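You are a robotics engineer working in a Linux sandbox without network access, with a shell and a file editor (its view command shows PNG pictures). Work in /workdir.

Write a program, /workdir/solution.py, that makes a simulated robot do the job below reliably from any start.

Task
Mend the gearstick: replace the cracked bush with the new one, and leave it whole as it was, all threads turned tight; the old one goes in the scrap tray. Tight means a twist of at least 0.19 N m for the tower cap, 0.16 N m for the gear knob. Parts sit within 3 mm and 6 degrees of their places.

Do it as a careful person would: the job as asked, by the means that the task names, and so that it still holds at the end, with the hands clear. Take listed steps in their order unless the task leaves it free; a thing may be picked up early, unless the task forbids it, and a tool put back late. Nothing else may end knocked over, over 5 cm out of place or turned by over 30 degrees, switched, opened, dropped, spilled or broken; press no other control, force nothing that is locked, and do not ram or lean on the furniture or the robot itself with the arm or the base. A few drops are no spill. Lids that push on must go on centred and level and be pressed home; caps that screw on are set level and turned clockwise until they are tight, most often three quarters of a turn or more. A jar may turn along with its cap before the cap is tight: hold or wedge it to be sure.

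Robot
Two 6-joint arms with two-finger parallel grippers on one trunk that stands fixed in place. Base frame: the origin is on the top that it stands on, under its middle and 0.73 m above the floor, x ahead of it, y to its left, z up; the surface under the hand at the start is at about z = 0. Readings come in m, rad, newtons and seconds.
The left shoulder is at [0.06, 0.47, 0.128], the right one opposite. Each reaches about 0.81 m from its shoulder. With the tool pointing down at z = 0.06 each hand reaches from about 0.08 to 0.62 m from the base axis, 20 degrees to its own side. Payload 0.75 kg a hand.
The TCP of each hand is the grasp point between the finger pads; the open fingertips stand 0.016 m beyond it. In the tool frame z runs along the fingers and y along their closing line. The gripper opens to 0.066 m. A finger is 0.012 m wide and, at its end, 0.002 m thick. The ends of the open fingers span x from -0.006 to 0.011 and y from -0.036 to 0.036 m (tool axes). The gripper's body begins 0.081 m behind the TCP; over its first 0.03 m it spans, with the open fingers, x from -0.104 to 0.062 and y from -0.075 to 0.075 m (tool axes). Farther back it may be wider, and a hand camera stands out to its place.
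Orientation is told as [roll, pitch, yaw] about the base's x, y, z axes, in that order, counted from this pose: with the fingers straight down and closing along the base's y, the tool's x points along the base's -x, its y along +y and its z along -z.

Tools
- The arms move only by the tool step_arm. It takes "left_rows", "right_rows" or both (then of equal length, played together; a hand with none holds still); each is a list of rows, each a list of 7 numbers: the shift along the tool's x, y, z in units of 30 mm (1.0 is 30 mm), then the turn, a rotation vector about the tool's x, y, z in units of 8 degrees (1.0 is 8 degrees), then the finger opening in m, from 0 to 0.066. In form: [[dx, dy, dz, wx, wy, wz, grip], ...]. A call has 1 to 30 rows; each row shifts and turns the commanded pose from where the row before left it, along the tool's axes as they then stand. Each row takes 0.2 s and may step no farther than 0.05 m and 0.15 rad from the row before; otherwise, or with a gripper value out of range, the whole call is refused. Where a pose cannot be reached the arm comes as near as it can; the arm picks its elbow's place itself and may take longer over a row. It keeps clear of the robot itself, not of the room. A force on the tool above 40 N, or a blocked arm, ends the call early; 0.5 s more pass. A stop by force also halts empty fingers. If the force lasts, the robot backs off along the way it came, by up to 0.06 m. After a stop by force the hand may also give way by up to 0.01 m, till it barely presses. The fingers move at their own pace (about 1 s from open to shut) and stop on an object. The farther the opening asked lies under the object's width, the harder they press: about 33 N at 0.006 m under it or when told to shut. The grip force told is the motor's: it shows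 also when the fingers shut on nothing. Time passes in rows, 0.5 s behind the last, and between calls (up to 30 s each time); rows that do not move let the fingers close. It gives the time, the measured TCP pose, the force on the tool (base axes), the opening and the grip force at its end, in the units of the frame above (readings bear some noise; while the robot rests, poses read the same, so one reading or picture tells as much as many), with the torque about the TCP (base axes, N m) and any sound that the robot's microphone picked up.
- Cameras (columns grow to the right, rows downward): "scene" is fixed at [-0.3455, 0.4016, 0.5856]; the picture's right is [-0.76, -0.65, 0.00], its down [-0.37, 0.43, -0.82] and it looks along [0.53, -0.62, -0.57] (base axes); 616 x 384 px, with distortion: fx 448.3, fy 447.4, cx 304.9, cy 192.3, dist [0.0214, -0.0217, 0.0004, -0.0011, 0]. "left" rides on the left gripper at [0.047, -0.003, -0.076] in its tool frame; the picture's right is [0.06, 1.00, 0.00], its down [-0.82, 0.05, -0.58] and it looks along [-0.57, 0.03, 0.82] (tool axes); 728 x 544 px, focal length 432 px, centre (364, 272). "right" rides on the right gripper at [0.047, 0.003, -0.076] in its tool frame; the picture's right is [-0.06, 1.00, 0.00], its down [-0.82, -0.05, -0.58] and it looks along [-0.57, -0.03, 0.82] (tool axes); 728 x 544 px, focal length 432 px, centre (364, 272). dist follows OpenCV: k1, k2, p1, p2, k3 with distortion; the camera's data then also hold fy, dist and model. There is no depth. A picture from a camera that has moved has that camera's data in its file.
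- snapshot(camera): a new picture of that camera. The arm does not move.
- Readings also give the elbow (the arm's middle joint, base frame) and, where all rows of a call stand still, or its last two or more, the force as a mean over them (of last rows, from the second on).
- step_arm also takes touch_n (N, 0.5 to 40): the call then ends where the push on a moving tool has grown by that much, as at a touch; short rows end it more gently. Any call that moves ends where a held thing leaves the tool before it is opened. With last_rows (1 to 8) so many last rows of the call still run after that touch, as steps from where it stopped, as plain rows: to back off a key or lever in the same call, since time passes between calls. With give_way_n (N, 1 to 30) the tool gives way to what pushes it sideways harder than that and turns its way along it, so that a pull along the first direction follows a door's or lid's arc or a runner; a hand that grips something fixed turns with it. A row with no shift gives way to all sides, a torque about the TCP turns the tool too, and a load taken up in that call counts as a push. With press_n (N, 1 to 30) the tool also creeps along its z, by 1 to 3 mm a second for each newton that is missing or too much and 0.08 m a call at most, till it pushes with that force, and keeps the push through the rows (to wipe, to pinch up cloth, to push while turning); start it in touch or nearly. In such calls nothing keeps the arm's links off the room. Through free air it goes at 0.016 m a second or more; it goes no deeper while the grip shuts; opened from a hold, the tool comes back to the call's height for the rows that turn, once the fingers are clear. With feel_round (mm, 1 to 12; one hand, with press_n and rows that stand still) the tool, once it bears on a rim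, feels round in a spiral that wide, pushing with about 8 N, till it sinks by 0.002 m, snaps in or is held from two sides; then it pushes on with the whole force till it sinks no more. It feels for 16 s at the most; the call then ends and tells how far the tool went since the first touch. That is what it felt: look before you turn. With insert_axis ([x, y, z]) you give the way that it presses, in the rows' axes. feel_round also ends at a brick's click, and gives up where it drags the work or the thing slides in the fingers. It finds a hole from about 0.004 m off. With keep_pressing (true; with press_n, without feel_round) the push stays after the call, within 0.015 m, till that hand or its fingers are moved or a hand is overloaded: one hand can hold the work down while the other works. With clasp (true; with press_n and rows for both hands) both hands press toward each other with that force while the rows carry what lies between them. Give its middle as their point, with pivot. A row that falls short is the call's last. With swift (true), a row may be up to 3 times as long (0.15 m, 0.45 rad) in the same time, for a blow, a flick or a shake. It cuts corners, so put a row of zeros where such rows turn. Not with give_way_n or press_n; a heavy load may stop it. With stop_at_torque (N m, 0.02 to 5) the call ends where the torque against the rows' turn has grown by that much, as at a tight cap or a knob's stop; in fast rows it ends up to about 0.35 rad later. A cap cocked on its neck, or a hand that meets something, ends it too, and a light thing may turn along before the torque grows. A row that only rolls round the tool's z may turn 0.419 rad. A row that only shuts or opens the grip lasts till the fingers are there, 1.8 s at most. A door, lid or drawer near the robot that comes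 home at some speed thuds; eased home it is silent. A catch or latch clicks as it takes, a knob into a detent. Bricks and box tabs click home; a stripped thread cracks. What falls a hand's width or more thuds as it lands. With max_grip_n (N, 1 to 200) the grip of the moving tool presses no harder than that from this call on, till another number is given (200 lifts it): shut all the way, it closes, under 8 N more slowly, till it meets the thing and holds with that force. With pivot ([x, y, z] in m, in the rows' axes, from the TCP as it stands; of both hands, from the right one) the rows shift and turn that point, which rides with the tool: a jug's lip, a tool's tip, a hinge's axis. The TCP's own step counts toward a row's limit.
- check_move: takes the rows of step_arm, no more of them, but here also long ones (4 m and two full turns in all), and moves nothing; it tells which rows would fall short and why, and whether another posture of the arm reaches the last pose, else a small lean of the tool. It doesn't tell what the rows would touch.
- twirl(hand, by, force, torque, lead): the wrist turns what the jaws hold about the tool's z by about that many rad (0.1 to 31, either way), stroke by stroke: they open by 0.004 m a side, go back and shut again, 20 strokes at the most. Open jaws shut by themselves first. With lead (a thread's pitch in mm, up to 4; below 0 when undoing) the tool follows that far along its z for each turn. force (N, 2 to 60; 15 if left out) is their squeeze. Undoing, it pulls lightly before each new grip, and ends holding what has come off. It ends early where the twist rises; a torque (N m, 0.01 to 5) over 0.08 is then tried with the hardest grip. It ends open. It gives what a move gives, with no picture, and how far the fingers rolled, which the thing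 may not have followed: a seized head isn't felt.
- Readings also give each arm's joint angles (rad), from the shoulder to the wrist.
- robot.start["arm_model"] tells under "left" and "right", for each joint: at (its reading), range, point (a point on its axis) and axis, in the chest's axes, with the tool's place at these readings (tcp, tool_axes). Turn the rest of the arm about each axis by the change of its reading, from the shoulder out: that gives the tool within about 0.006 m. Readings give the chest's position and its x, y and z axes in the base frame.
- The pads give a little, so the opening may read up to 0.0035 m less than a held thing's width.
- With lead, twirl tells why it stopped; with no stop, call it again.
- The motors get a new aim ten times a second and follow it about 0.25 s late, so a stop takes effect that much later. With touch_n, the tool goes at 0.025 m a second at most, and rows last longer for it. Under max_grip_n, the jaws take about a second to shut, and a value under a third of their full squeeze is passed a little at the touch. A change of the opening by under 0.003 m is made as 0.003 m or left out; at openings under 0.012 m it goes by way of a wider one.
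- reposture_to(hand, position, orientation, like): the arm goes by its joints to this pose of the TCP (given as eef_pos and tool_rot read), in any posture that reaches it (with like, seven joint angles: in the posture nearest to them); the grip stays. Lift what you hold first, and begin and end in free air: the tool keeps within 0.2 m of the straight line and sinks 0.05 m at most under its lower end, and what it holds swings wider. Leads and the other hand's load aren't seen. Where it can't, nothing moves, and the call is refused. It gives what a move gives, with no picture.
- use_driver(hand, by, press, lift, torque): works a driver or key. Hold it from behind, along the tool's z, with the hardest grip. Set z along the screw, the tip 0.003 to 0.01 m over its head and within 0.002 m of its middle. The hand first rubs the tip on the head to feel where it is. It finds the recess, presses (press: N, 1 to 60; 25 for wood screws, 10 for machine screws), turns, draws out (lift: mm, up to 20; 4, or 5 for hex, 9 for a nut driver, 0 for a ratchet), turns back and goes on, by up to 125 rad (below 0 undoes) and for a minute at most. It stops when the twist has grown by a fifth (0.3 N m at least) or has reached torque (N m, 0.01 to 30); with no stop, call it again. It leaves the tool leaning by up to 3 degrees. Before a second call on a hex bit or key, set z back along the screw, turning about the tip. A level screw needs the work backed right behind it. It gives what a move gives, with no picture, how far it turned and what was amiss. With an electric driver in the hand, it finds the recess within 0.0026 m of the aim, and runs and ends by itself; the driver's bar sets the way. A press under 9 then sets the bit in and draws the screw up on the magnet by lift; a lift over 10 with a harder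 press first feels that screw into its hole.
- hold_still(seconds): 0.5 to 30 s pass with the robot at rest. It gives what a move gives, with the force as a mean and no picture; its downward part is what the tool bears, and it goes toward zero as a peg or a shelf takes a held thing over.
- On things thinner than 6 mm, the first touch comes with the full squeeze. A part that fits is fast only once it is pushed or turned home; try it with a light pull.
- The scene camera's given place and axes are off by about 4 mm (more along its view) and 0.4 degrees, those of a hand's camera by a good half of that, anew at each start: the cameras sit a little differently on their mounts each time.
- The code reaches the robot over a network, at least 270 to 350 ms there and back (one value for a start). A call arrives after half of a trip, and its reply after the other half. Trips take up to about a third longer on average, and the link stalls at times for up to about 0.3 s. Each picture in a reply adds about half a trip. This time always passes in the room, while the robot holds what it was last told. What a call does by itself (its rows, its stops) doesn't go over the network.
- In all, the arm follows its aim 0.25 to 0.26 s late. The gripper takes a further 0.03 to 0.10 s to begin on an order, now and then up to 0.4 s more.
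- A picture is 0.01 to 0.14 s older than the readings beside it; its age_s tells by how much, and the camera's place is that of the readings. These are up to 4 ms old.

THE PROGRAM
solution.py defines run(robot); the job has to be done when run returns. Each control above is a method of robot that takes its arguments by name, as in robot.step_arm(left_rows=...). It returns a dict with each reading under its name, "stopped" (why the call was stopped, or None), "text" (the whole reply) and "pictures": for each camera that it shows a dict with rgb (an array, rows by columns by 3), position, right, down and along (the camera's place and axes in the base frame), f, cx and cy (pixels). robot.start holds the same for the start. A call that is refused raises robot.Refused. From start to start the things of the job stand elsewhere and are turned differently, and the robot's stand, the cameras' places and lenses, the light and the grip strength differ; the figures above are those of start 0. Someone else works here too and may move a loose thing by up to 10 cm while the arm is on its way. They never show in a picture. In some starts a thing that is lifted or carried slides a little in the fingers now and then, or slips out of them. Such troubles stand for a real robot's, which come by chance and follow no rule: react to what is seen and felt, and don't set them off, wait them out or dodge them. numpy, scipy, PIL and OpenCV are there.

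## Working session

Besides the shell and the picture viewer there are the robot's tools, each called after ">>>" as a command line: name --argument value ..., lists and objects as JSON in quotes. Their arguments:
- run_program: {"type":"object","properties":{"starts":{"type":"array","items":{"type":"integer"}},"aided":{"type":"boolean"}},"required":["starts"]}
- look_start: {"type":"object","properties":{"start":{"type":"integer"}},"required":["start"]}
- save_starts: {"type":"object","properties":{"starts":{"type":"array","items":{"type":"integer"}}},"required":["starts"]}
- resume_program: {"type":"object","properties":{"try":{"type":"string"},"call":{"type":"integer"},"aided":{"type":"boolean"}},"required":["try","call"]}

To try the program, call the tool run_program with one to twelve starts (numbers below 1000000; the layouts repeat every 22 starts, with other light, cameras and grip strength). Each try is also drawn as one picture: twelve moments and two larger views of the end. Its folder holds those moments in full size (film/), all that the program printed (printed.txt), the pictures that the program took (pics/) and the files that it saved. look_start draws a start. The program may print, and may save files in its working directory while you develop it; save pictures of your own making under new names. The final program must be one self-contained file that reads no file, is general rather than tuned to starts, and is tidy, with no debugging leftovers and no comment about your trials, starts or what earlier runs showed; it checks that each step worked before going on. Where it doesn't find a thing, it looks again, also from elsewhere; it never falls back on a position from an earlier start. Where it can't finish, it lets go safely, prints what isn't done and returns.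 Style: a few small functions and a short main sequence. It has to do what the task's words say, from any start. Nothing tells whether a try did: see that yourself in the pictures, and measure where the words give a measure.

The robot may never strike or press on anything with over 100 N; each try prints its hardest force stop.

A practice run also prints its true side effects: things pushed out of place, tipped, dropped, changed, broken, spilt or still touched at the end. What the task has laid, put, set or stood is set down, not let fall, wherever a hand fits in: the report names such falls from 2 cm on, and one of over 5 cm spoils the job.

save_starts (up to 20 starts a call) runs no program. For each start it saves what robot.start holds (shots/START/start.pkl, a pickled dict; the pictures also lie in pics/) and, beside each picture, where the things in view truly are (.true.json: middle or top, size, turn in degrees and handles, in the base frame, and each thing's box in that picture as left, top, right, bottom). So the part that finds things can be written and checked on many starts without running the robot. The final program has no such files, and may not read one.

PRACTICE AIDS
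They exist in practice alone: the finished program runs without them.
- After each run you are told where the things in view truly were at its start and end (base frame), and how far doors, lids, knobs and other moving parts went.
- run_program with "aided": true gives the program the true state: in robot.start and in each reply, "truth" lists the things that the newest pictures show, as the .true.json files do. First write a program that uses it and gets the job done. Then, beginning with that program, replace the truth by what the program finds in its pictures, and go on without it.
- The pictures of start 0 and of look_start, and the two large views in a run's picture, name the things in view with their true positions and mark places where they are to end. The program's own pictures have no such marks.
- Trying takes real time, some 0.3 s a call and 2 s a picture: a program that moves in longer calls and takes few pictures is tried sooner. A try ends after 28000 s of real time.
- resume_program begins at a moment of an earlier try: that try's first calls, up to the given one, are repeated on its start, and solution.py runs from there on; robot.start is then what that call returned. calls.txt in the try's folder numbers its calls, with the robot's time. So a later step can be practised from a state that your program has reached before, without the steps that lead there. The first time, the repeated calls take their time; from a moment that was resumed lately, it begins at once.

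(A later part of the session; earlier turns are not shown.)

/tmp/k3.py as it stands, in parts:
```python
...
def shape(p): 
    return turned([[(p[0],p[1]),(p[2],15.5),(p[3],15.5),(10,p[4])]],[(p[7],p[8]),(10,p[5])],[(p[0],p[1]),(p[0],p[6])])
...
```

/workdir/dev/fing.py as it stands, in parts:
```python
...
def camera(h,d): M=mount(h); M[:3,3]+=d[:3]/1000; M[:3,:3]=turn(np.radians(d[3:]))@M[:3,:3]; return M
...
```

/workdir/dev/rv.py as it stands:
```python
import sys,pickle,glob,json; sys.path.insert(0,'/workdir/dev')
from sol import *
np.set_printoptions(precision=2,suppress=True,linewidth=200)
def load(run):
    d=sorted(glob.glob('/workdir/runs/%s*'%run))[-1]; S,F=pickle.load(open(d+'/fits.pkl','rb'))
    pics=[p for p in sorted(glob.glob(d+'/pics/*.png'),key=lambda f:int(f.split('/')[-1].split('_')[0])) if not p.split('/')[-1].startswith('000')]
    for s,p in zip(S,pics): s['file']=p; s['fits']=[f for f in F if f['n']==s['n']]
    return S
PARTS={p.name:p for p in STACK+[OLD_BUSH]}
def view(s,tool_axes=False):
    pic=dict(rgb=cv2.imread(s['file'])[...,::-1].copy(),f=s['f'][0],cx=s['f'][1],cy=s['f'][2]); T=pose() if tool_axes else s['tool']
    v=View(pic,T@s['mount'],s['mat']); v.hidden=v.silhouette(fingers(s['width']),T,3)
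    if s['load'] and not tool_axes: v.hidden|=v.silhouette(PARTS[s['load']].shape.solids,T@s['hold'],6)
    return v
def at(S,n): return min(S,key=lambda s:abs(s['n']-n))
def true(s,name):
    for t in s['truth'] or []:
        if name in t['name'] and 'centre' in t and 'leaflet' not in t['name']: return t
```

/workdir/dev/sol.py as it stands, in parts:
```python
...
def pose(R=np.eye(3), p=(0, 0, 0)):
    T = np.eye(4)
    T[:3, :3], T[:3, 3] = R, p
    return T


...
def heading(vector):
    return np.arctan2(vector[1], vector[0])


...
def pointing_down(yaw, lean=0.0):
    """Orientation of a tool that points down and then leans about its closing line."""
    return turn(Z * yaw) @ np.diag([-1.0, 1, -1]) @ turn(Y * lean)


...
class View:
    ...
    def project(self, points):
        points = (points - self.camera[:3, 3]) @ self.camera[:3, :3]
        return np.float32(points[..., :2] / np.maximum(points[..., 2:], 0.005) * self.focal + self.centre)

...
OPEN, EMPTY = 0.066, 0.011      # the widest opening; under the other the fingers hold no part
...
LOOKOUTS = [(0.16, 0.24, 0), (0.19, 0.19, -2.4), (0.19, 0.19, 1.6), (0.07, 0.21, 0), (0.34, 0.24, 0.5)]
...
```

>>> run_program --starts '[2002,2003,2004,2005,2006,2007,2008,2009,2010,2011,2012]'

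```text
start 2002: the program ran to its end; ended at 1269 s after 912 calls; force stops 0; side effects: none; picture: runs/062_start2002/film.png
truly, at the start (base frame, m): gearstick middle [0.18, -0.015, 0.031], turned -90.0 degrees; new bush middle [0.116, 0.21, 0.019], turned -60.0 degrees; lever gaiter middle [0.18, -0.015, 0.113], turned -90.0 degrees; tower cap middle [0.18, -0.015, 0.077], turned -90.0 degrees; gear knob middle [0.18, -0.015, 0.169], turned -90.0 degrees; scrap tray top [0.156, -0.307, 0.004], turned 64.0 degrees; red test lead middle [0.353, 0.45, 0.003]; yellow test lead middle [0.353, -0.48, 0.003]; green test lead middle [0.353, 0.51, 0.003]; blue test lead middle [0.353, -0.54, 0.003]; red plug middle [0.509, 0.47, 0.007], turned 90.0 degrees; green plug middle [0.509, 0.49, 0.007], turned 90.0 degrees; yellow plug middle [0.509, -0.46, 0.007], turned 90.0 degrees; white test lead middle [0.353, 0.57, 0.003]; yellow plug middle [0.509, -0.5, 0.007], turned 90.0 degrees; red plug middle [0.509, 0.43, 0.007], turned 90.0 degrees
truly, at the end (base frame, m): gearstick middle [0.18, -0.015, 0.031], turned -90.0 degrees; gear lever rod middle [0.18, -0.015, 0.093], turned -91.0 degrees; lever gaiter middle [0.18, -0.014, 0.113], turned -89.0 degrees; tower cap middle [0.18, -0.015, 0.077], turned 132.0 degrees; gear knob middle [0.18, -0.015, 0.169], turned 27.0 degrees; cracked bush middle [0.166, -0.287, 0.014], turned -105.0 degrees; scrap tray top [0.156, -0.307, 0.004], turned 64.0 degrees; scrap tray middle [0.156, -0.307, 0.018], turned -116.0 degrees; red test lead middle [0.353, 0.45, 0.003]; spare parts board middle [0.176, 0.254, 0.005], turned -69.0 degrees; yellow test lead middle [0.353, -0.48, 0.003]; green test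 lead middle [0.353, 0.51, 0.003]; blue test lead middle [0.353, -0.54, 0.003]; red plug middle [0.509, 0.43, 0.007], turned 90.0 degrees; yellow plug middle [0.509, -0.46, 0.007], turned 90.0 degrees; white test lead middle [0.353, 0.57, 0.003]
The gearstick is mended.

start 2003: the program ran to its end; ended at 1322 s after 923 calls; force stops 0; side effects: none; picture: runs/062_start2003/film.png
truly, at the start (base frame, m): gearstick middle [0.18, 0.035, 0.031], turned -90.0 degrees; gear lever rod middle [0.18, 0.035, 0.093], turned -90.0 degrees; new bush middle [0.17, 0.272, 0.019], turned 97.0 degrees; lever gaiter middle [0.18, 0.035, 0.113], turned -90.0 degrees; tower cap middle [0.18, 0.035, 0.077], turned -90.0 degrees; gear knob middle [0.18, 0.035, 0.169], turned -90.0 degrees; scrap tray top [0.192, -0.195, 0.004], turned 119.0 degrees; gearstick leaflet middle [0.519, 0.127, 0.133], turned -75.0 degrees; scrap tray middle [0.192, -0.195, 0.018], turned -61.0 degrees; spare parts board middle [0.138, 0.259, 0.005], turned -68.0 degrees; yellow test lead middle [0.353, -0.43, 0.003]; yellow plug middle [0.509, -0.41, 0.007], turned 90.0 degrees; blue test lead middle [0.353, -0.49, 0.003]; yellow plug middle [0.509, -0.45, 0.007], turned 90.0 degrees
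truly, at the end (base frame, m): gearstick middle [0.179, 0.039, 0.031], turned -90.0 degrees; gear lever rod middle [0.179, 0.039, 0.093], turned -92.0 degrees; lever gaiter middle [0.179, 0.039, 0.113], turned -96.0 degrees; tower cap middle [0.179, 0.039, 0.077], turned 137.0 degrees; gear knob middle [0.179, 0.039, 0.169], turned 24.0 degrees; cracked bush middle [0.182, -0.191, 0.014], turned -105.0 degrees; scrap tray top [0.192, -0.195, 0.004], turned 119.0 degrees; yellow test lead middle [0.353, -0.43, 0.003]; spare parts board middle [0.138, 0.259, 0.005], turned -68.0 degrees; scrap tray middle [0.192, -0.195, 0.018], turned -61.0 degrees; blue test lead middle [0.353, -0.49, 0.003]; red test lead middle [0.353, 0.5, 0.003]; yellow plug middle [0.509, -0.41, 0.007], turned 90.0 degrees; green test lead middle [0.353, 0.56, 0.003]; gearstick leaflet middle [0.519, 0.127, 0.133], turned -75.0 degrees; yellow plug middle [0.509, -0.45, 0.007], turned 90.0 degrees
The gearstick is mended.

start 2004: the program ran to its end; ended at 1389 s after 994 calls; force stops 0; side effects: none; picture: runs/062_start2004/film.png
truly, at the start (base frame, m): gearstick middle [0.18, -0.015, 0.031], turned -90.0 degrees; new bush middle [0.217, 0.126, 0.016], turned 93.0 degrees; lever gaiter middle [0.18, -0.015, 0.113], turned -90.0 degrees; tower cap middle [0.18, -0.015, 0.077], turned -90.0 degrees; gear knob middle [0.18, -0.015, 0.169], turned -90.0 degrees; scrap tray top [0.106, -0.28, 0.004], turned 99.0 degrees; yellow test lead middle [0.353, -0.48, 0.003]; blue test lead middle [0.353, -0.54, 0.003]; yellow plug middle [0.509, -0.46, 0.007], turned 90.0 degrees; yellow plug middle [0.509, -0.5, 0.007], turned 90.0 degrees; blue plug middle [0.509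, -0.52, 0.007], turned 90.0 degrees; blue plug middle [0.509, -0.56, 0.007], turned 90.0 degrees; gearstick leaflet middle [0.529, -0.07, 0.133], turned -73.0 degrees; spare parts board middle [0.129, 0.208, 0.005], turned -68.0 degrees; scrap tray middle [0.106, -0.28, 0.018], turned -81.0 degrees
truly, at the end (base frame, m): gearstick middle [0.179, -0.011, 0.031], turned -90.0 degrees; gear lever rod middle [0.179, -0.011, 0.093], turned -92.0 degrees; lever gaiter middle [0.179, -0.011, 0.113], turned -160.0 degrees; tower cap middle [0.179, -0.011, 0.077], turned 138.0 degrees; gear knob middle [0.179, -0.011, 0.169], turned 26.0 degrees; cracked bush middle [0.107, -0.254, 0.014], turned -89.0 degrees; scrap tray top [0.106, -0.28, 0.004], turned 99.0 degrees; red test lead middle [0.353, 0.45, 0.003]; yellow test lead middle [0.353, -0.48, 0.003]; scrap tray middle [0.106, -0.28, 0.018], turned -81.0 degrees; green test lead middle [0.353, 0.51, 0.003]; spare parts board middle [0.129, 0.208, 0.005], turned -68.0 degrees; blue test lead middle [0.353, -0.54, 0.003]; red plug middle [0.509, 0.43, 0.007], turned 90.0 degrees; white test lead middle [0.353, 0.57, 0.003]; red plug middle [0.509, 0.47, 0.007], turned 90.0 degrees
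Trouble (put on the new bush): the new bush has slid in the fingers
The gearstick is mended.

start 2005: the program ran to its end; ended at 1286 s after 922 calls; force stops 0; side effects: none; picture: runs/062_start2005/film.png
truly, at the start (base frame, m): gearstick middle [0.13, 0.035, 0.031], turned -90.0 degrees; new bush middle [0.018, 0.206, 0.019], turned -70.0 degrees; lever gaiter middle [0.13, 0.035, 0.113], turned -90.0 degrees; tower cap middle [0.13, 0.035, 0.077], turned -90.0 degrees; gear knob middle [0.13, 0.035, 0.169], turned -90.0 degrees; scrap tray top [0.028, -0.192, 0.004], turned 77.0 degrees; gearstick leaflet middle [0.485, 0.107, 0.133], turned -74.0 degrees; spare parts board middle [0.114, 0.256, 0.005], turned -89.0 degrees; scrap tray middle [0.028, -0.192, 0.018], turned -103.0 degrees; yellow test lead middle [0.303, -0.43, 0.003]; yellow plug middle [0.459, -0.41, 0.007], turned 90.0 degrees; yellow plug middle [0.459, -0.45, 0.007], turned 90.0 degrees; red test lead middle [0.303, 0.5, 0.003]; blue plug middle [0.459, -0.47, 0.007], turned 90.0 degrees; blue test lead middle [0.303, -0.49, 0.003]
truly, at the end (base frame, m): gearstick middle [0.13, 0.04, 0.031], turned -90.0 degrees; gear lever rod middle [0.13, 0.04, 0.093], turned -90.0 degrees; lever gaiter middle [0.129, 0.04, 0.113], turned -93.0 degrees; tower cap middle [0.13, 0.04, 0.077], turned 42.0 degrees; gear knob middle [0.13, 0.04, 0.169], turned 38.0 degrees; cracked bush middle [0.034, -0.172, 0.014], turned -81.0 degrees; scrap tray top [0.028, -0.192, 0.004], turned 77.0 degrees; yellow test lead middle [0.303, -0.43, 0.003]; blue test lead middle [0.303, -0.49, 0.003]; red test lead middle [0.303, 0.5, 0.003]; yellow plug middle [0.459, -0.41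, 0.007], turned 90.0 degrees; spare parts board middle [0.114, 0.256, 0.005], turned -89.0 degrees; yellow plug middle [0.459, -0.45, 0.007], turned 90.0 degrees; red plug middle [0.459, 0.48, 0.007], turned 90.0 degrees; blue plug middle [0.459, -0.47, 0.007], turned 90.0 degrees; green test lead middle [0.303, 0.56, 0.003]
The gearstick is mended.

start 2006: the program ran to its end; ended at 1159 s after 549 calls; force stops 0; side effects: none; picture: runs/062_start2006/film.png
truly, at the start (base frame, m): gearstick middle [0.18, 0.035, 0.031], turned -90.0 degrees; new bush middle [0.107, 0.165, 0.015], turned -35.0 degrees; lever gaiter middle [0.18, 0.035, 0.113], turned -90.0 degrees; tower cap middle [0.18, 0.035, 0.077], turned -90.0 degrees; gear knob middle [0.18, 0.035, 0.169], turned -90.0 degrees; scrap tray top [0.146, -0.264, 0.004], turned 95.0 degrees; spare parts board middle [0.199, 0.273, 0.005], turned -77.0 degrees; gearstick leaflet middle [0.565, -0.017, 0.133], turned -107.0 degrees; scrap tray middle [0.146, -0.264, 0.018], turned -85.0 degrees; yellow test lead middle [0.353, -0.43, 0.003]; yellow plug middle [0.509, -0.45, 0.007], turned 90.0 degrees; blue test lead middle [0.353, -0.49, 0.003]; blue plug middle [0.509, -0.47, 0.007], turned 90.0 degrees; blue plug middle [0.509, -0.51, 0.007], turned 90.0 degrees; red test lead middle [0.353, 0.5, 0.003]
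truly, at the end (base frame, m): gearstick middle [0.18, 0.035, 0.031], turned -90.0 degrees; gear lever rod middle [0.18, 0.035, 0.093], turned -88.0 degrees; new bush middle [0.107, 0.165, 0.015], turned -35.0 degrees; lever gaiter middle [0.18, 0.035, 0.113], turned -87.0 degrees; tower cap middle [0.18, 0.035, 0.077], turned -90.0 degrees; gear knob middle [0.541, 0.387, 0.019], turned -8.0 degrees; scrap tray top [0.146, -0.264, 0.004], turned 95.0 degrees; spare parts board middle [0.199, 0.273, 0.005], turned -77.0 degrees; yellow test lead middle [0.353, -0.43, 0.003]; scrap tray middle [0.146, -0.264, 0.018], turned -85.0 degrees; blue test lead middle [0.353, -0.49, 0.003]; red test lead middle [0.353, 0.5, 0.003]; green test lead middle [0.353, 0.56, 0.003]; yellow plug middle [0.509, -0.45, 0.007], turned 90.0 degrees; blue plug middle [0.509, -0.47, 0.007], turned 90.0 degrees; red plug middle [0.509, 0.48, 0.007], turned 90.0 degrees
Trouble (take off the gear knob): stopped in row 2 (left hand): the held thing left the tool; the commanded pose is now the measured one
Trouble (take off the gear knob): the gear knob is not to be seen
Trouble (take off the gear knob): the gear knob is not to be seen
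Trouble (take off the gear knob): the gear knob is not to be seen
Trouble (take off the gear knob): the gear knob is not to be seen
Trouble (take off the gear knob): the gear knob is not to be seen
Trouble (take off the gear knob): the gear knob is not to be seen
Trouble (take off the gear knob): the gear knob is not to be seen
Not done: take off the gear knob, take off the gaiter, take off the tower cap, take off the spring, scrap the cracked bush, put on the new bush, put on the spring, put on the tower cap, put on the gaiter, put on the gear knob

start 2007: the program ran to its end; ended at 1442 s after 988 calls; force stops 0; side effects: none; picture: runs/062_start2007/film.png
truly, at the start (base frame, m): gearstick middle [0.18, 0.035, 0.031], turned -90.0 degrees; new bush middle [0.047, 0.193, 0.01], turned -48.0 degrees; lever gaiter middle [0.18, 0.035, 0.113], turned -90.0 degrees; tower cap middle [0.18, 0.035, 0.077], turned -90.0 degrees; gear knob middle [0.18, 0.035, 0.169], turned -90.0 degrees; scrap tray top [0.14, -0.181, 0.004], turned 105.0 degrees; gearstick leaflet middle [0.542, -0.066, 0.133], turned -88.0 degrees; scrap tray middle [0.14, -0.181, 0.018], turned -75.0 degrees; spare parts board middle [0.187, 0.26, 0.005], turned -116.0 degrees; yellow test lead middle [0.353, -0.43, 0.003]; red test lead middle [0.353, 0.5, 0.003]; red plug middle [0.509, 0.48, 0.007], turned 90.0 degrees; yellow plug middle [0.509, -0.41, 0.007], turned 90.0 degrees; red plug middle [0.509, 0.52, 0.007], turned 90.0 degrees; blue test lead middle [0.353, -0.49, 0.003]; green test lead middle [0.353, 0.56, 0.003]
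truly, at the end (base frame, m): gearstick middle [0.179, 0.038, 0.031], turned -91.0 degrees; gear lever rod middle [0.179, 0.038, 0.093], turned -93.0 degrees; lever gaiter middle [0.179, 0.038, 0.113], turned -128.0 degrees; tower cap middle [0.179, 0.038, 0.077], turned 121.0 degrees; gear knob middle [0.179, 0.038, 0.169], turned 102.0 degrees; cracked bush middle [0.141, -0.181, 0.014], turned -92.0 degrees; scrap tray top [0.14, -0.181, 0.004], turned 105.0 degrees; spare parts board middle [0.186, 0.259, 0.005], turned -116.0 degrees; yellow test lead middle [0.353, -0.43, 0.003]; red test lead middle [0.353, 0.5, 0.003]; blue test lead middle [0.353, -0.49, 0.003]; scrap tray middle [0.14, -0.181, 0.018], turned -75.0 degrees; green test lead middle [0.353, 0.56, 0.003]; yellow plug middle [0.509, -0.41, 0.007], turned 90.0 degrees; yellow plug middle [0.509, -0.45, 0.007], turned 90.0 degrees; red plug middle [0.509, 0.48, 0.007], turned 90.0 degrees
The gearstick is mended.

start 2008: the program ran to its end; ended at 1330 s after 920 calls; force stops 0; side effects: none; picture: runs/062_start2008/film.png
truly, at the start (base frame, m): gearstick middle [0.18, -0.015, 0.031], turned -90.0 degrees; gear lever rod middle [0.18, -0.015, 0.093], turned -90.0 degrees; new bush middle [0.064, 0.175, 0.016], turned -88.0 degrees; lever gaiter middle [0.18, -0.015, 0.113], turned -90.0 degrees; tower cap middle [0.18, -0.015, 0.077], turned -90.0 degrees; gear knob middle [0.18, -0.015, 0.169], turned -90.0 degrees; gearstick leaflet middle [0.527, -0.027, 0.133], turned -85.0 degrees; scrap tray middle [0.199, -0.296, 0.018], turned -109.0 degrees; yellow test lead middle [0.353, -0.48, 0.003]; spare parts board middle [0.14, 0.268, 0.005], turned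 -65.0 degrees; yellow plug middle [0.509, -0.46, 0.007], turned 90.0 degrees; blue test lead middle [0.353, -0.54, 0.003]; yellow plug middle [0.509, -0.5, 0.007], turned 90.0 degrees; blue plug middle [0.509, -0.52, 0.007], turned 90.0 degrees; blue plug middle [0.509, -0.56, 0.007], turned 90.0 degrees
truly, at the end (base frame, m): gearstick middle [0.18, -0.006, 0.031], turned -88.0 degrees; gear lever rod middle [0.18, -0.006, 0.093], turned -89.0 degrees; lever gaiter middle [0.18, -0.006, 0.113], turned -105.0 degrees; tower cap middle [0.18, -0.006, 0.077], turned 114.0 degrees; gear knob middle [0.18, -0.006, 0.169], turned 28.0 degrees; cracked bush middle [0.205, -0.277, 0.014], turned -115.0 degrees; scrap tray top [0.199, -0.296, 0.004], turned 71.0 degrees; scrap tray middle [0.199, -0.296, 0.018], turned -109.0 degrees; spare parts board middle [0.14, 0.268, 0.005], turned -65.0 degrees; yellow test lead middle [0.353, -0.48, 0.003]; blue test lead middle [0.353, -0.54, 0.003]; yellow plug middle [0.509, -0.46, 0.007], turned 90.0 degrees; yellow plug middle [0.509, -0.5, 0.007], turned 90.0 degrees; blue plug middle [0.509, -0.52, 0.007], turned 90.0 degrees; blue plug middle [0.509, -0.56, 0.007], turned 90.0 degrees; gearstick leaflet middle [0.527, -0.027, 0.133], turned -85.0 degrees
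The gearstick is mended.

start 2009: the program ran to its end; ended at 1078 s after 633 calls; force stops 0; side effects: gl cup old was dropped, not set down; picture: runs/062_start2009/film.png
truly, at the start (base frame, m): gearstick middle [0.18, -0.015, 0.031], turned -90.0 degrees; new bush middle [0.185, 0.155, 0.019], turned 116.0 degrees; lever gaiter middle [0.18, -0.015, 0.113], turned -90.0 degrees; tower cap middle [0.18, -0.015, 0.077], turned -90.0 degrees; gear knob middle [0.18, -0.015, 0.169], turned -90.0 degrees; scrap tray top [0.097, -0.251, 0.004], turned 107.0 degrees; gearstick leaflet middle [0.538, 0.079, 0.133], turned -104.0 degrees; spare parts board middle [0.162, 0.219, 0.005], turned -109.0 degrees; scrap tray middle [0.097, -0.251, 0.018], turned -73.0 degrees; yellow test lead middle [0.353, -0.48, 0.003]
truly, at the end (base frame, m): gearstick middle [0.182, -0.013, 0.031], turned -88.0 degrees; gear lever rod middle [0.182, -0.013, 0.093], turned -87.0 degrees; new bush middle [0.185, 0.155, 0.019], turned 116.0 degrees; lever spring middle [0.194, 0.219, 0.017], turned -11.0 degrees; lever gaiter middle [0.289, 0.099, 0.019], turned -87.0 degrees; tower cap middle [0.123, 0.188, 0.032], turned -21.0 degrees; gear knob middle [0.292, 0.033, 0.019], turned -119.0 degrees; cracked bush middle [0.123, -0.216, 0.02], turned 18.0 degrees; scrap tray top [0.098, -0.251, 0.004], turned 107.0 degrees; red test lead middle [0.353, 0.45, 0.003]; spare parts board middle [0.162, 0.219, 0.005], turned -109.0 degrees; yellow test lead middle [0.353, -0.48, 0.003]; green test lead middle [0.353, 0.51, 0.003]; scrap tray middle [0.098, -0.251, 0.018], turned -73.0 degrees; blue test lead middle [0.353, -0.54, 0.003]; red plug middle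 [0.509, 0.43, 0.007], turned 90.0 degrees
Trouble (scrap the cracked bush): stopped in row 5 (right hand): the held thing left the tool; the commanded pose is now the measured one
Trouble (scrap the cracked bush): the cracked bush is not as it was seen
Trouble (scrap the cracked bush): the cracked bush is not as it was seen
Trouble (scrap the cracked bush): the cracked bush is not as it was seen
Trouble (scrap the cracked bush): the cracked bush is not as it was seen
Trouble (scrap the cracked bush): the cracked bush is not as it was seen
Trouble (scrap the cracked bush): the cracked bush is not as it was seen
Trouble (scrap the cracked bush): the cracked bush is not as it was seen
Not done: scrap the cracked bush, put on the new bush, put on the spring, put on the tower cap, put on the gaiter, put on the gear knob

start 2010: the program ran to its end; ended at 1557 s after 1061 calls; force stops 0; side effects: none; picture: runs/062_start2010/film.png
truly, at the start (base frame, m): gearstick middle [0.13, -0.015, 0.031], turned -90.0 degrees; new bush middle [0.164, 0.094, 0.016], turned -7.0 degrees; lever gaiter middle [0.13, -0.015, 0.113], turned -90.0 degrees; tower cap middle [0.13, -0.015, 0.077], turned -90.0 degrees; gear knob middle [0.13, -0.015, 0.169], turned -90.0 degrees; scrap tray top [0.047, -0.214, 0.004], turned 95.0 degrees; gearstick leaflet middle [0.506, -0.032, 0.133], turned -93.0 degrees; yellow test lead middle [0.303, -0.48, 0.003]; blue test lead middle [0.303, -0.54, 0.003]; yellow plug middle [0.459, -0.46, 0.007], turned 90.0 degrees; spare parts board middle [0.133, 0.223, 0.005], turned -101.0 degrees; yellow plug middle [0.459, -0.5, 0.007], turned 90.0 degrees; blue plug middle [0.459, -0.52, 0.007], turned 90.0 degrees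; blue plug middle [0.459, -0.56, 0.007], turned 90.0 degrees; scrap tray middle [0.047, -0.214, 0.018], turned -85.0 degrees
truly, at the end (base frame, m): gearstick middle [0.13, -0.015, 0.031], turned -90.0 degrees; gear lever rod middle [0.13, -0.015, 0.093], turned -92.0 degrees; lever gaiter middle [0.13, -0.014, 0.113], turned -90.0 degrees; tower cap middle [0.13, -0.015, 0.077], turned 113.0 degrees; gear knob middle [0.13, -0.015, 0.169], turned 25.0 degrees; cracked bush middle [0.046, -0.191, 0.014], turned -82.0 degrees; scrap tray top [0.047, -0.214, 0.004], turned 95.0 degrees; red test lead middle [0.303, 0.45, 0.003]; yellow test lead middle [0.303, -0.48, 0.003]; green test lead middle [0.303, 0.51, 0.003]; spare parts board middle [0.133, 0.223, 0.005], turned -101.0 degrees; yellow plug middle [0.459, -0.46, 0.007], turned 90.0 degrees; blue test lead middle [0.303, -0.54, 0.003]; yellow plug middle [0.459, -0.5, 0.007], turned 90.0 degrees; white test lead middle [0.303, 0.57, 0.003]; blue plug middle [0.459, -0.52, 0.007], turned 90.0 degrees
The gearstick is mended.

start 2011: the program ran to its end; ended at 1372 s after 941 calls; force stops 0; side effects: none; picture: runs/062_start2011/film.png
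truly, at the start (base frame, m): gearstick middle [0.13, -0.015, 0.031], turned -90.0 degrees; new bush middle [0.161, 0.2, 0.019], turned 136.0 degrees; lever gaiter middle [0.13, -0.015, 0.113], turned -90.0 degrees; tower cap middle [0.13, -0.015, 0.077], turned -90.0 degrees; gear knob middle [0.13, -0.015, 0.169], turned -90.0 degrees; scrap tray top [0.147, -0.249, 0.004], turned 122.0 degrees; red plug middle [0.459, 0.47, 0.007], turned 90.0 degrees; green plug middle [0.459, 0.49, 0.007], turned 90.0 degrees; red plug middle [0.459, 0.43, 0.007], turned 90.0 degrees; green plug middle [0.459, 0.53, 0.007], turned 90.0 degrees; white plug middle [0.459, 0.55, 0.007], turned 90.0 degrees; red test lead middle [0.303, 0.45, 0.003]; green test lead middle [0.303, 0.51, 0.003]; white plug middle [0.459, 0.59, 0.007], turned 90.0 degrees; white test lead middle [0.303, 0.57, 0.003]; yellow plug middle [0.459, -0.46, 0.007], turned 90.0 degrees
truly, at the end (base frame, m): gearstick middle [0.13, -0.013, 0.031], turned -90.0 degrees; gear lever rod middle [0.13, -0.013, 0.093], turned -92.0 degrees; lever gaiter middle [0.13, -0.013, 0.113], turned -94.0 degrees; tower cap middle [0.13, -0.013, 0.077], turned 133.0 degrees; gear knob middle [0.13, -0.013, 0.169], turned -47.0 degrees; cracked bush middle [0.141, -0.227, 0.014], turned -98.0 degrees; scrap tray top [0.147, -0.249, 0.004], turned 122.0 degrees; red test lead middle [0.303, 0.45, 0.003]; yellow test lead middle [0.303, -0.48, 0.003]; scrap tray middle [0.147, -0.249, 0.018], turned -58.0 degrees; green test lead middle [0.303, 0.51, 0.003]; red plug middle [0.459, 0.43, 0.007], turned 90.0 degrees; yellow plug middle [0.459, -0.46, 0.007], turned 90.0 degrees; spare parts board middle [0.105, 0.22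, 0.005], turned -100.0 degrees; blue test lead middle [0.303, -0.54, 0.003]; red plug middle [0.459, 0.47, 0.007], turned 90.0 degrees
Trouble (take off the gaiter): stopped in row 2 (left hand): the held thing left the tool; the commanded pose is now the measured one
Trouble (put on the gaiter): stopped in row 4 (left hand): the held thing left the tool; the commanded pose is now the measured one
The gearstick is mended.

start 2012: the program ran to its end; ended at 1316 s after 932 calls; force stops 0; side effects: none; picture: runs/062_start2012/film.png
truly, at the start (base frame, m): gearstick middle [0.13, -0.015, 0.031], turned -90.0 degrees; new bush middle [-0.023, 0.25, 0.019], turned 139.0 degrees; lever gaiter middle [0.13, -0.015, 0.113], turned -90.0 degrees; tower cap middle [0.13, -0.015, 0.077], turned -90.0 degrees; gear knob middle [0.13, -0.015, 0.169], turned -90.0 degrees; scrap tray top [0.119, -0.275, 0.004], turned 78.0 degrees; red plug middle [0.459, 0.47, 0.007], turned 90.0 degrees; green plug middle [0.459, 0.49, 0.007], turned 90.0 degrees; red plug middle [0.459, 0.43, 0.007], turned 90.0 degrees; green plug middle [0.459, 0.53, 0.007], turned 90.0 degrees; white plug middle [0.459, 0.55, 0.007], turned 90.0 degrees; red test lead middle [0.303, 0.45, 0.003]; green test lead middle [0.303, 0.51, 0.003]; white plug middle [0.459, 0.59, 0.007], turned 90.0 degrees; yellow test lead middle [0.303, -0.48, 0.003]; white test lead middle [0.303, 0.57, 0.003]
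truly, at the end (base frame, m): gearstick middle [0.131, -0.014, 0.031], turned -89.0 degrees; gear lever rod middle [0.131, -0.014, 0.093], turned -91.0 degrees; lever gaiter middle [0.131, -0.013, 0.113], turned -93.0 degrees; tower cap middle [0.131, -0.014, 0.077], turned -147.0 degrees; gear knob middle [0.131, -0.014, 0.169], turned 24.0 degrees; cracked bush middle [0.124, -0.251, 0.014], turned -96.0 degrees; scrap tray top [0.119, -0.275, 0.004], turned 78.0 degrees; red test lead middle [0.303, 0.45, 0.003]; yellow test lead middle [0.303, -0.48, 0.003]; scrap tray middle [0.119, -0.275, 0.018], turned -102.0 degrees; green test lead middle [0.303, 0.51, 0.003]; red plug middle [0.459, 0.43, 0.007], turned 90.0 degrees; yellow plug middle [0.459, -0.46, 0.007], turned 90.0 degrees; blue test lead middle [0.303, -0.54, 0.003]; red plug middle [0.459, 0.47, 0.007], turned 90.0 degrees; green plug middle [0.459, 0.49, 0.007], turned 90.0 degrees
The gearstick is mended.
```

```bash
cd /workdir; python3 - <<'EOF'
import cv2,glob,numpy as np,os
def pics(r): return sorted([f for f in glob.glob('runs/%s/pics/*.png'%r) if not os.path.basename(f).startswith('000')],key=lambda f:int(os.path.basename(f).split('_')[0]))
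for r in ('062_start2006','062_start2009'): print(r,' '.join(os.path.basename(f)[:-4].replace('left','l').replace('right','r') for f in pics(r)[:95]))
EOF
grep -n "left the tool" runs/062_start2006/calls.txt runs/062_start2009/calls.txt | cut -c1-200; head -3 runs/062_start2006/calls.txt | cut -c1-200; ls runs/062_start2006/film
```

```text
062_start2006 007_r 008_r 009_r 012_r 014_r 017_r 026_l 027_l 028_l 031_l 033_l 037_l 041_l 043_l 130_l 132_l 134_l 138_l 142_l 144_l 147_l 152_r 155_r 159_r 161_r 165_r 169_l 173_l 176_l 179_l 182_l 186_r 190_r 194_r 196_r 199_r 204_l 206_l 208_l 211_l 215_l 217_l 220_l 225_r 228_r 231_r 234_r 237_r 241_l 244_l 248_l 250_l 253_l 258_r 261_r 264_r 266_r 270_r 274_l 276_l 278_l 281_l 285_l 287_l 290_l 294_r 298_r 301_r 303_r 306_r 310_l 314_l 317_l 319_l 322_l 327_r 330_r 333_r 335_r 338_r 343_l 345_l 347_l 350_l 353_l 355_l 359_l 363_r 366_r 369_r 371_r 375_r 379_l 382_l 385_l
062_start2009 006_r 007_r 008_r 011_r 013_r 016_r 024_l 025_l 026_l 029_l 031_l 034_l 039_l 042_l 133_l 160_l 164_l 181_l 209_l 212_l 271_l 292_l 295_l 315_l 339_r 341_r 342_r 343_r 344_r 348_r 351_r 354_r 378_r 381_r 382_r 383_r 384_r 393_r 395_r 396_r 397_r 398_r 401_r 405_r 408_r 411_r 416_r 423_r 426_r 433_r 435_r 436_r 437_r 438_r 442_r 445_r 450_r 456_r 463_r 468_r 475_r 482_r 484_r 485_r 486_r 487_r 490_r 493_r 497_r 500_r 505_r 511_r 518_r 523_r 529_r 537_r 539_r 541_r 542_r 545_r 548_r 553_r 559_r 566_r 572_r 574_r 575_r 576_r 577_r 580_r 583_r 589_r 596_r 602_r 608_r
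1 0.9 s step_arm
2 2.8 s step_arm
3 4.6 s step_arm
00_0s.png
01_35s.png
02_84s.png
03_124s.png
04_179s.png
05_258s.png
06_404s.png
07_564s.png
08_704s.png
09_825s.png
10_1019s.png
11_1159s.png
```

```bash
cd /workdir; cat > dev/M <<'EOF'
#!/usr/bin/env python3
"""M run cols scale n1 n2 ... : raw pictures of a try without hooks"""
import sys,glob,os,cv2,numpy as np
d=sorted(glob.glob('/workdir/runs/%s*'%sys.argv[1]))[-1]; c,s=int(sys.argv[2]),float(sys.argv[3]); ims=[]
for n in sys.argv[4:]:
    f=glob.glob(d+'/pics/%03d_*.png'%int(n))[0]; im=cv2.resize(cv2.imread(f)[::-1,::-1].copy(),None,fx=s,fy=s,interpolation=cv2.INTER_AREA); cv2.putText(im,os.path.basename(f)[:-4],(3,14),0,.45,(0,255,255)); ims.append(im)
while len(ims)%c: ims.append(ims[0]*0)
cv2.imwrite('/workdir/pics/m.png',np.vstack([np.hstack(ims[i:i+c]) for i in range(0,len(ims),c)]))
EOF
chmod +x dev/M; dev/M 062_start2006 3 0.6 134 138 142 144 147 173; cp pics/m.png pics/m1.png; dev/M 062_start2009 3 0.6 384 393 395 401 405 411
```

```text
(no output)
```

View /workdir/pics/m1.png

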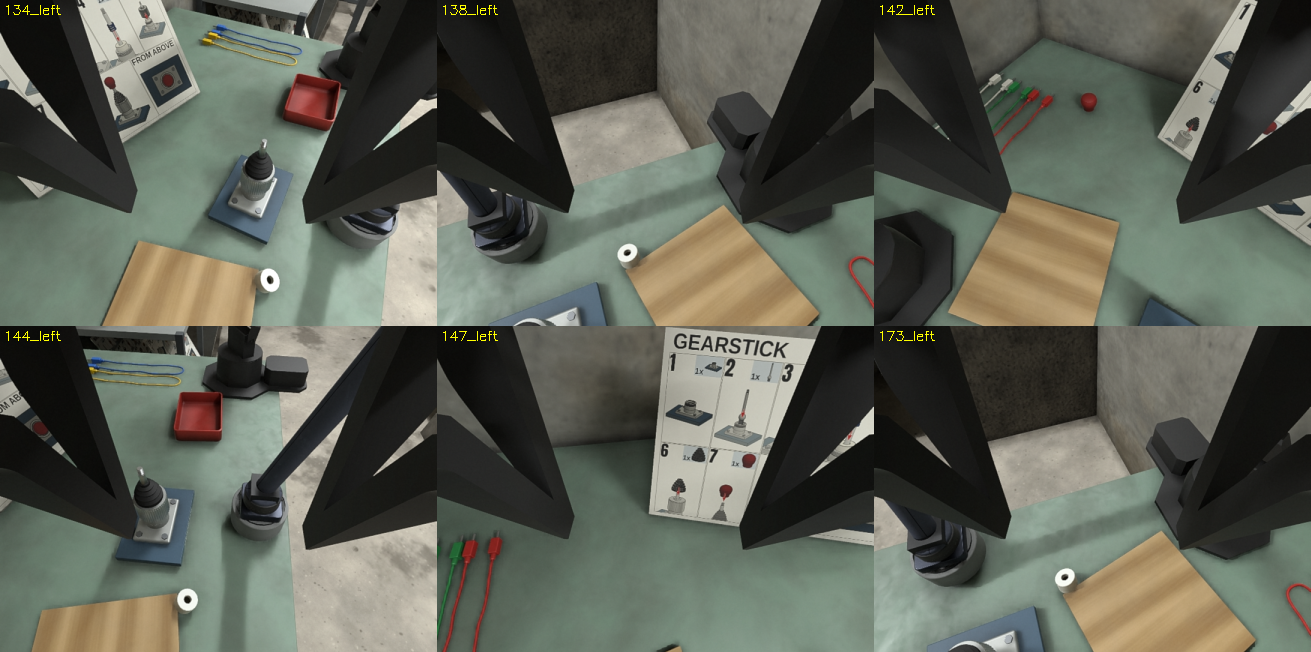

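View /workdir/pics/m.png

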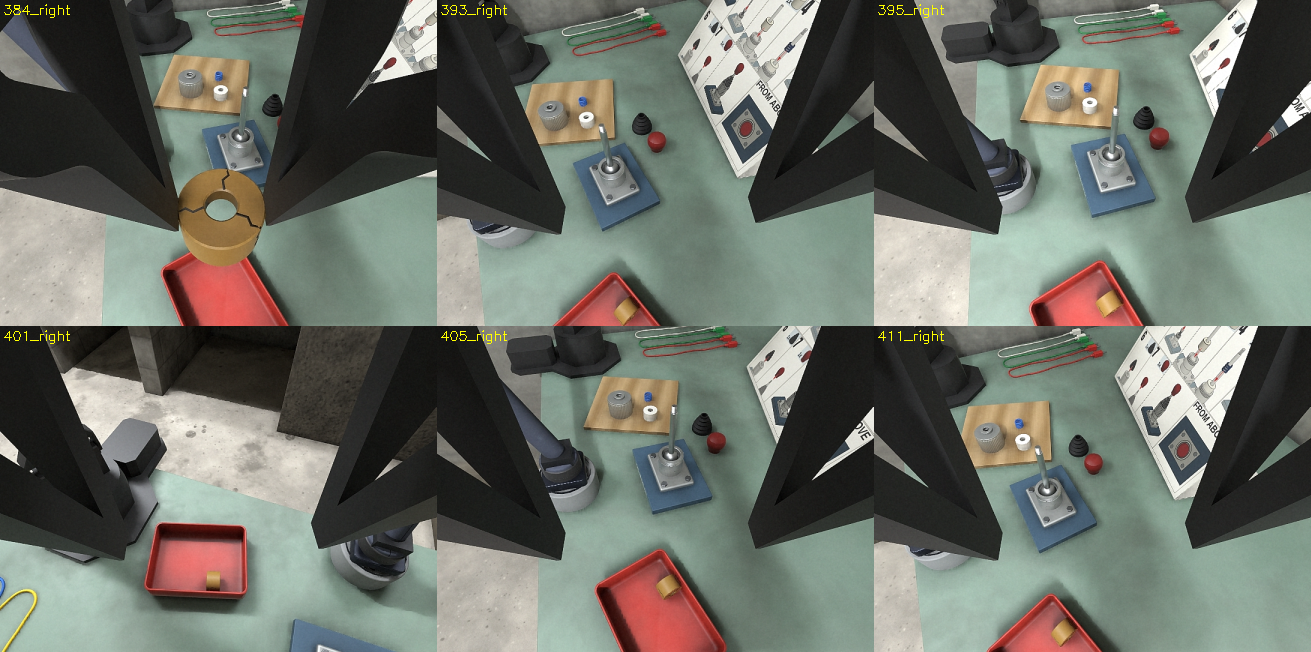

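```bash
cd /workdir; dev/mk; cd dev; cat > cover.py <<'EOF'
from rv import *
import sol
S=load('061_start351'); mounts={s['side']:s for s in S}
G=np.mgrid[-0.1:0.72:0.01,-0.68:0.68:0.01].transpose(1,2,0)
def cover(side,x,y,w,z=0.35,dmax=0.55,r0=0.019):
    sg=1 if side=='left' else -1; s=dict(mounts[side]); p=np.array([x,y*sg,z]); b=heading(p-(0.06,0.47*sg,0))
    s['tool']=pose(pointing_down(b+w*sg),p); s['width']=OPEN; s['load']=None; v=view(s)
    m=cv2.distanceTransform(np.pad(1-v.hidden,1),cv2.DIST_L2,5); P=np.dstack([G,np.full(G.shape[:2],0.02)])
    d=norm(P-v.camera[:3,3],axis=2); u=v.project(P); mm=cv2.remap(m,u,None,cv2.INTER_NEAREST)
    return (mm>1.2*r0*v.focal/d)&(d<dmax)
def total(L): return sum(1*cover(side,*l) for side in ('left','right') for l in L)
sh=np.minimum(norm(G-(0.06,0.47),axis=2),norm(G-(0.06,-0.47),axis=2)); reach=(sh<0.56)&(sh>0.15)&(G[...,0]>-0.07)&(abs(G[...,1])<0.6)
def draw(c):
    im=np.dstack([np.minimum(c,3)*60,np.minimum(c,3)*80,(c==0)*reach*255]).astype(np.uint8); im[~reach]//=3
    im=cv2.resize(im[::-1,::-1].copy(),None,fx=5,fy=5,interpolation=cv2.INTER_NEAREST)
    for x in np.arange(0,0.7,0.1): cv2.line(im,(0,int((0.72-x)*500)),(8,int((0.72-x)*500)),(255,255,255))
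    for y in np.arange(-.6,0.7,0.1): cv2.line(im,(int((0.68-y)*500),0),(int((0.68-y)*500),8),(255,255,255))
    return im
if __name__=='__main__':
    L=list(LOOKOUTS); ims=[draw(total(L))]; c=total(L); print((c[reach]>0).mean())
    cand=[(x,y,w) for x in np.arange(0.1,0.46,0.04) for y in np.arange(0.15,0.48,0.04) for w in np.arange(-2.4,2.5,0.4) if 0.22<np.hypot(x-0.06,y-0.47)<0.4]
    C={l:cover('left',*l)|cover('right',*l) for l in cand}
    wt=reach*np.exp(-norm(G-(0.18,0),axis=2)/0.3)*~((G[...,0]>0.48)&(abs(G[...,1])<0.2))
    for k in range(3):
        l=max(cand,key=lambda l:(wt*(c==0)*C[l]).sum()); L.append(l); c=total(L); print(np.round(l,2),(c[reach]>0).mean(),(wt*(c>0)).sum()/wt.sum())
    ims.append(draw(c)); cv2.imwrite('/workdir/pics/m.png',np.hstack(ims))
EOF
PYTHONPATH=.:$PYTHONPATH timeout 500 python3 cover.py
```

```text
0.7911082052958484
[0.42 0.39 1.2 ] 0.9686171951618175 0.9808708620786424
[0.34 0.31 0.8 ] 0.9911735861392612 0.9952915832021931
[0.26 0.35 1.2 ] 0.9972213141549526 0.998580221182138
```

View /workdir/pics/m.png

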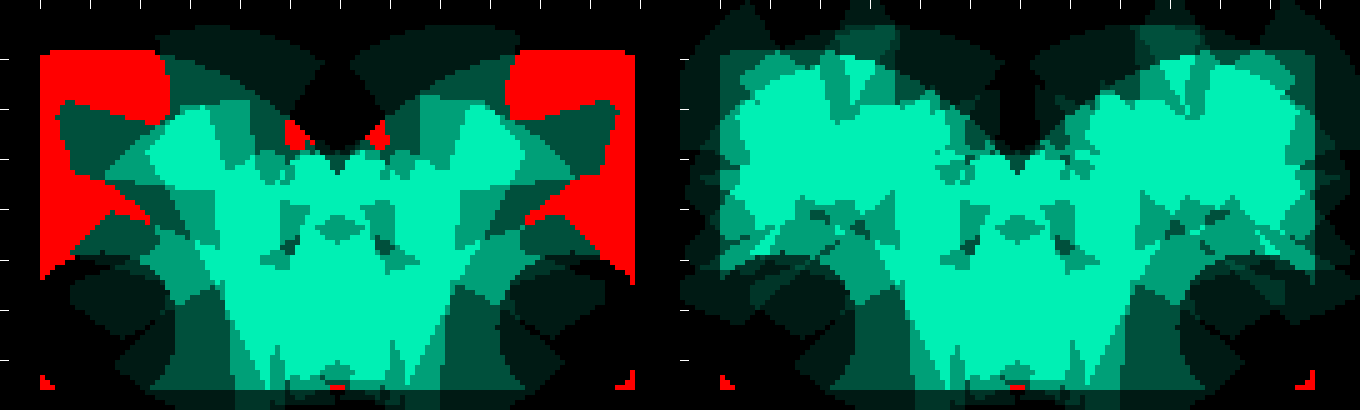

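>>> run_program --starts '[2009]'

```text
start 2009: the program ran to its end; ended at 1304 s after 917 calls; force stops 0; side effects: none; picture: runs/063_start2009/film.png
truly, at the start (base frame, m): gearstick middle [0.18, -0.015, 0.031], turned -90.0 degrees; new bush middle [0.185, 0.155, 0.019], turned 116.0 degrees; lever gaiter middle [0.18, -0.015, 0.113], turned -90.0 degrees; tower cap middle [0.18, -0.015, 0.077], turned -90.0 degrees; gear knob middle [0.18, -0.015, 0.169], turned -90.0 degrees; scrap tray top [0.097, -0.251, 0.004], turned 107.0 degrees; gearstick leaflet middle [0.538, 0.079, 0.133], turned -104.0 degrees; spare parts board middle [0.162, 0.219, 0.005], turned -109.0 degrees; scrap tray middle [0.097, -0.251, 0.018], turned -73.0 degrees; yellow test lead middle [0.353, -0.48, 0.003]
truly, at the end (base frame, m): gearstick middle [0.18, -0.014, 0.031], turned -90.0 degrees; gear lever rod middle [0.18, -0.014, 0.093], turned -92.0 degrees; lever gaiter middle [0.18, -0.014, 0.113], turned -94.0 degrees; tower cap middle [0.18, -0.014, 0.077], turned 139.0 degrees; gear knob middle [0.18, -0.014, 0.169], turned -22.0 degrees; cracked bush middle [0.1, -0.213, 0.014], turned -89.0 degrees; scrap tray top [0.098, -0.251, 0.004], turned 107.0 degrees; red test lead middle [0.353, 0.45, 0.003]; yellow test lead middle [0.353, -0.48, 0.003]; spare parts board middle [0.161, 0.219, 0.005], turned -109.0 degrees; green test lead middle [0.353, 0.51, 0.003]; scrap tray middle [0.098, -0.251, 0.018], turned -73.0 degrees; blue test lead middle [0.353, -0.54, 0.003]; red plug middle [0.509, 0.43, 0.007], turned 90.0 degrees; yellow plug middle [0.509, -0.46, 0.007], turned 90.0 degrees; white test lead middle [0.353, 0.57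, 0.003]
The gearstick is mended.
```

```bash
cd /workdir; cat dev/R dev/L dev/pr.sh | head -30; sed -n '384,396p' runs/062_start2009/calls.txt; sed -n '128,134p' runs/062_start2006/calls.txt; ls runs | grep -v _start | head; dev/M 062_start2009 4 0.45 401 405 408 411 416 423 426 433
```

```text
#!/bin/bash
# R run from to : log lines by call number
d=$(ls -d /workdir/runs/$1* | tail -1); awk -v a=$2 -v b=$3 '$1>=a && $1<=b' $d/log.txt | sed -E 's/, /,/g; s/  */ /g; s/^ ?([0-9]+) [0-9]+/\1/; s/ skew\[[^]]*\]//; s/the commanded pose.*//' | grep -vE "${4:-free_spot}" | cut -c1-${5:-200} | head -70
#!/bin/bash
d=$(ls -d /workdir/runs/* | tail -1); [ -n "$1" ] && d=$(ls -d /workdir/runs/$1* | tail -1)
sed -E -e 's/, /,/g; s/  */ /g; s/\[ /[/g; s/ y-90 t0//g; s/new bush \[164,94,16\] y-7 t90; //; s/gaiter \[261,38,19\] y-87 t0; //; s/knob \[259,119,19\] y-141 t0//; s/;? ?cracked bush \[129,-13,64\] y-9. t0//; s/the commanded pose now lies.*got//' $d/log.txt; tail -1 $d/calls.txt
#!/bin/bash
sed -e 's/np.float64//g' -e 's/gear lever //; s/lever //; s/tower //; s/gear //' -e 's/new bush \[0.164, 0.094, 0.016\] y-7.0 t90; //' -e 's/\.0 t/ t/g' -e 's/, /,/g' "$@"
384 605.8 s step_arm
385 606.2 s snapshot
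386 608.0 s step_arm
387 608.3 s snapshot
388 608.9 s snapshot
389 609.5 s snapshot
390 610.0 s snapshot
391 612.0 s step_arm
392 613.9 s step_arm
393 614.2 s snapshot
394 616.7 s step_arm
395 618.6 s step_arm
396 618.9 s snapshot
128 234.2 s step_arm
129 234.5 s snapshot
130 239.0 s step_arm
131 239.3 s snapshot
132 241.5 s step_arm
133 244.4 s step_arm
134 244.7 s snapshot
```

View /workdir/pics/m.png

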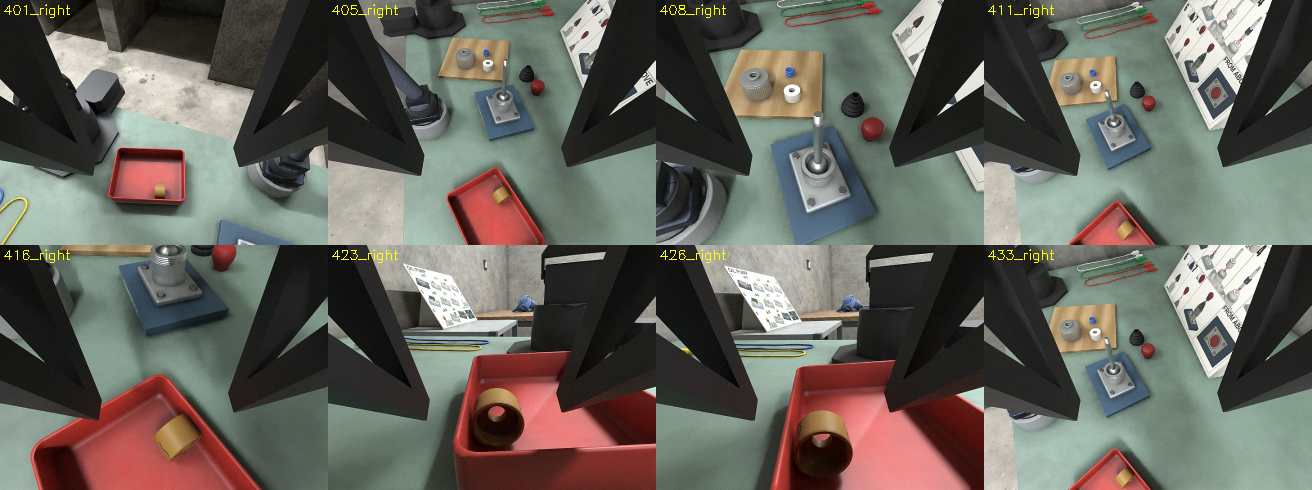

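>>> save_starts --starts '[2006,2009]'

```text
shots/2006: start.pkl, pics/000_scene.true.json, pics/000_right.true.json, pics/000_left.true.json
shots/2009: start.pkl, pics/000_scene.true.json, pics/000_right.true.json, pics/000_left.true.json
```

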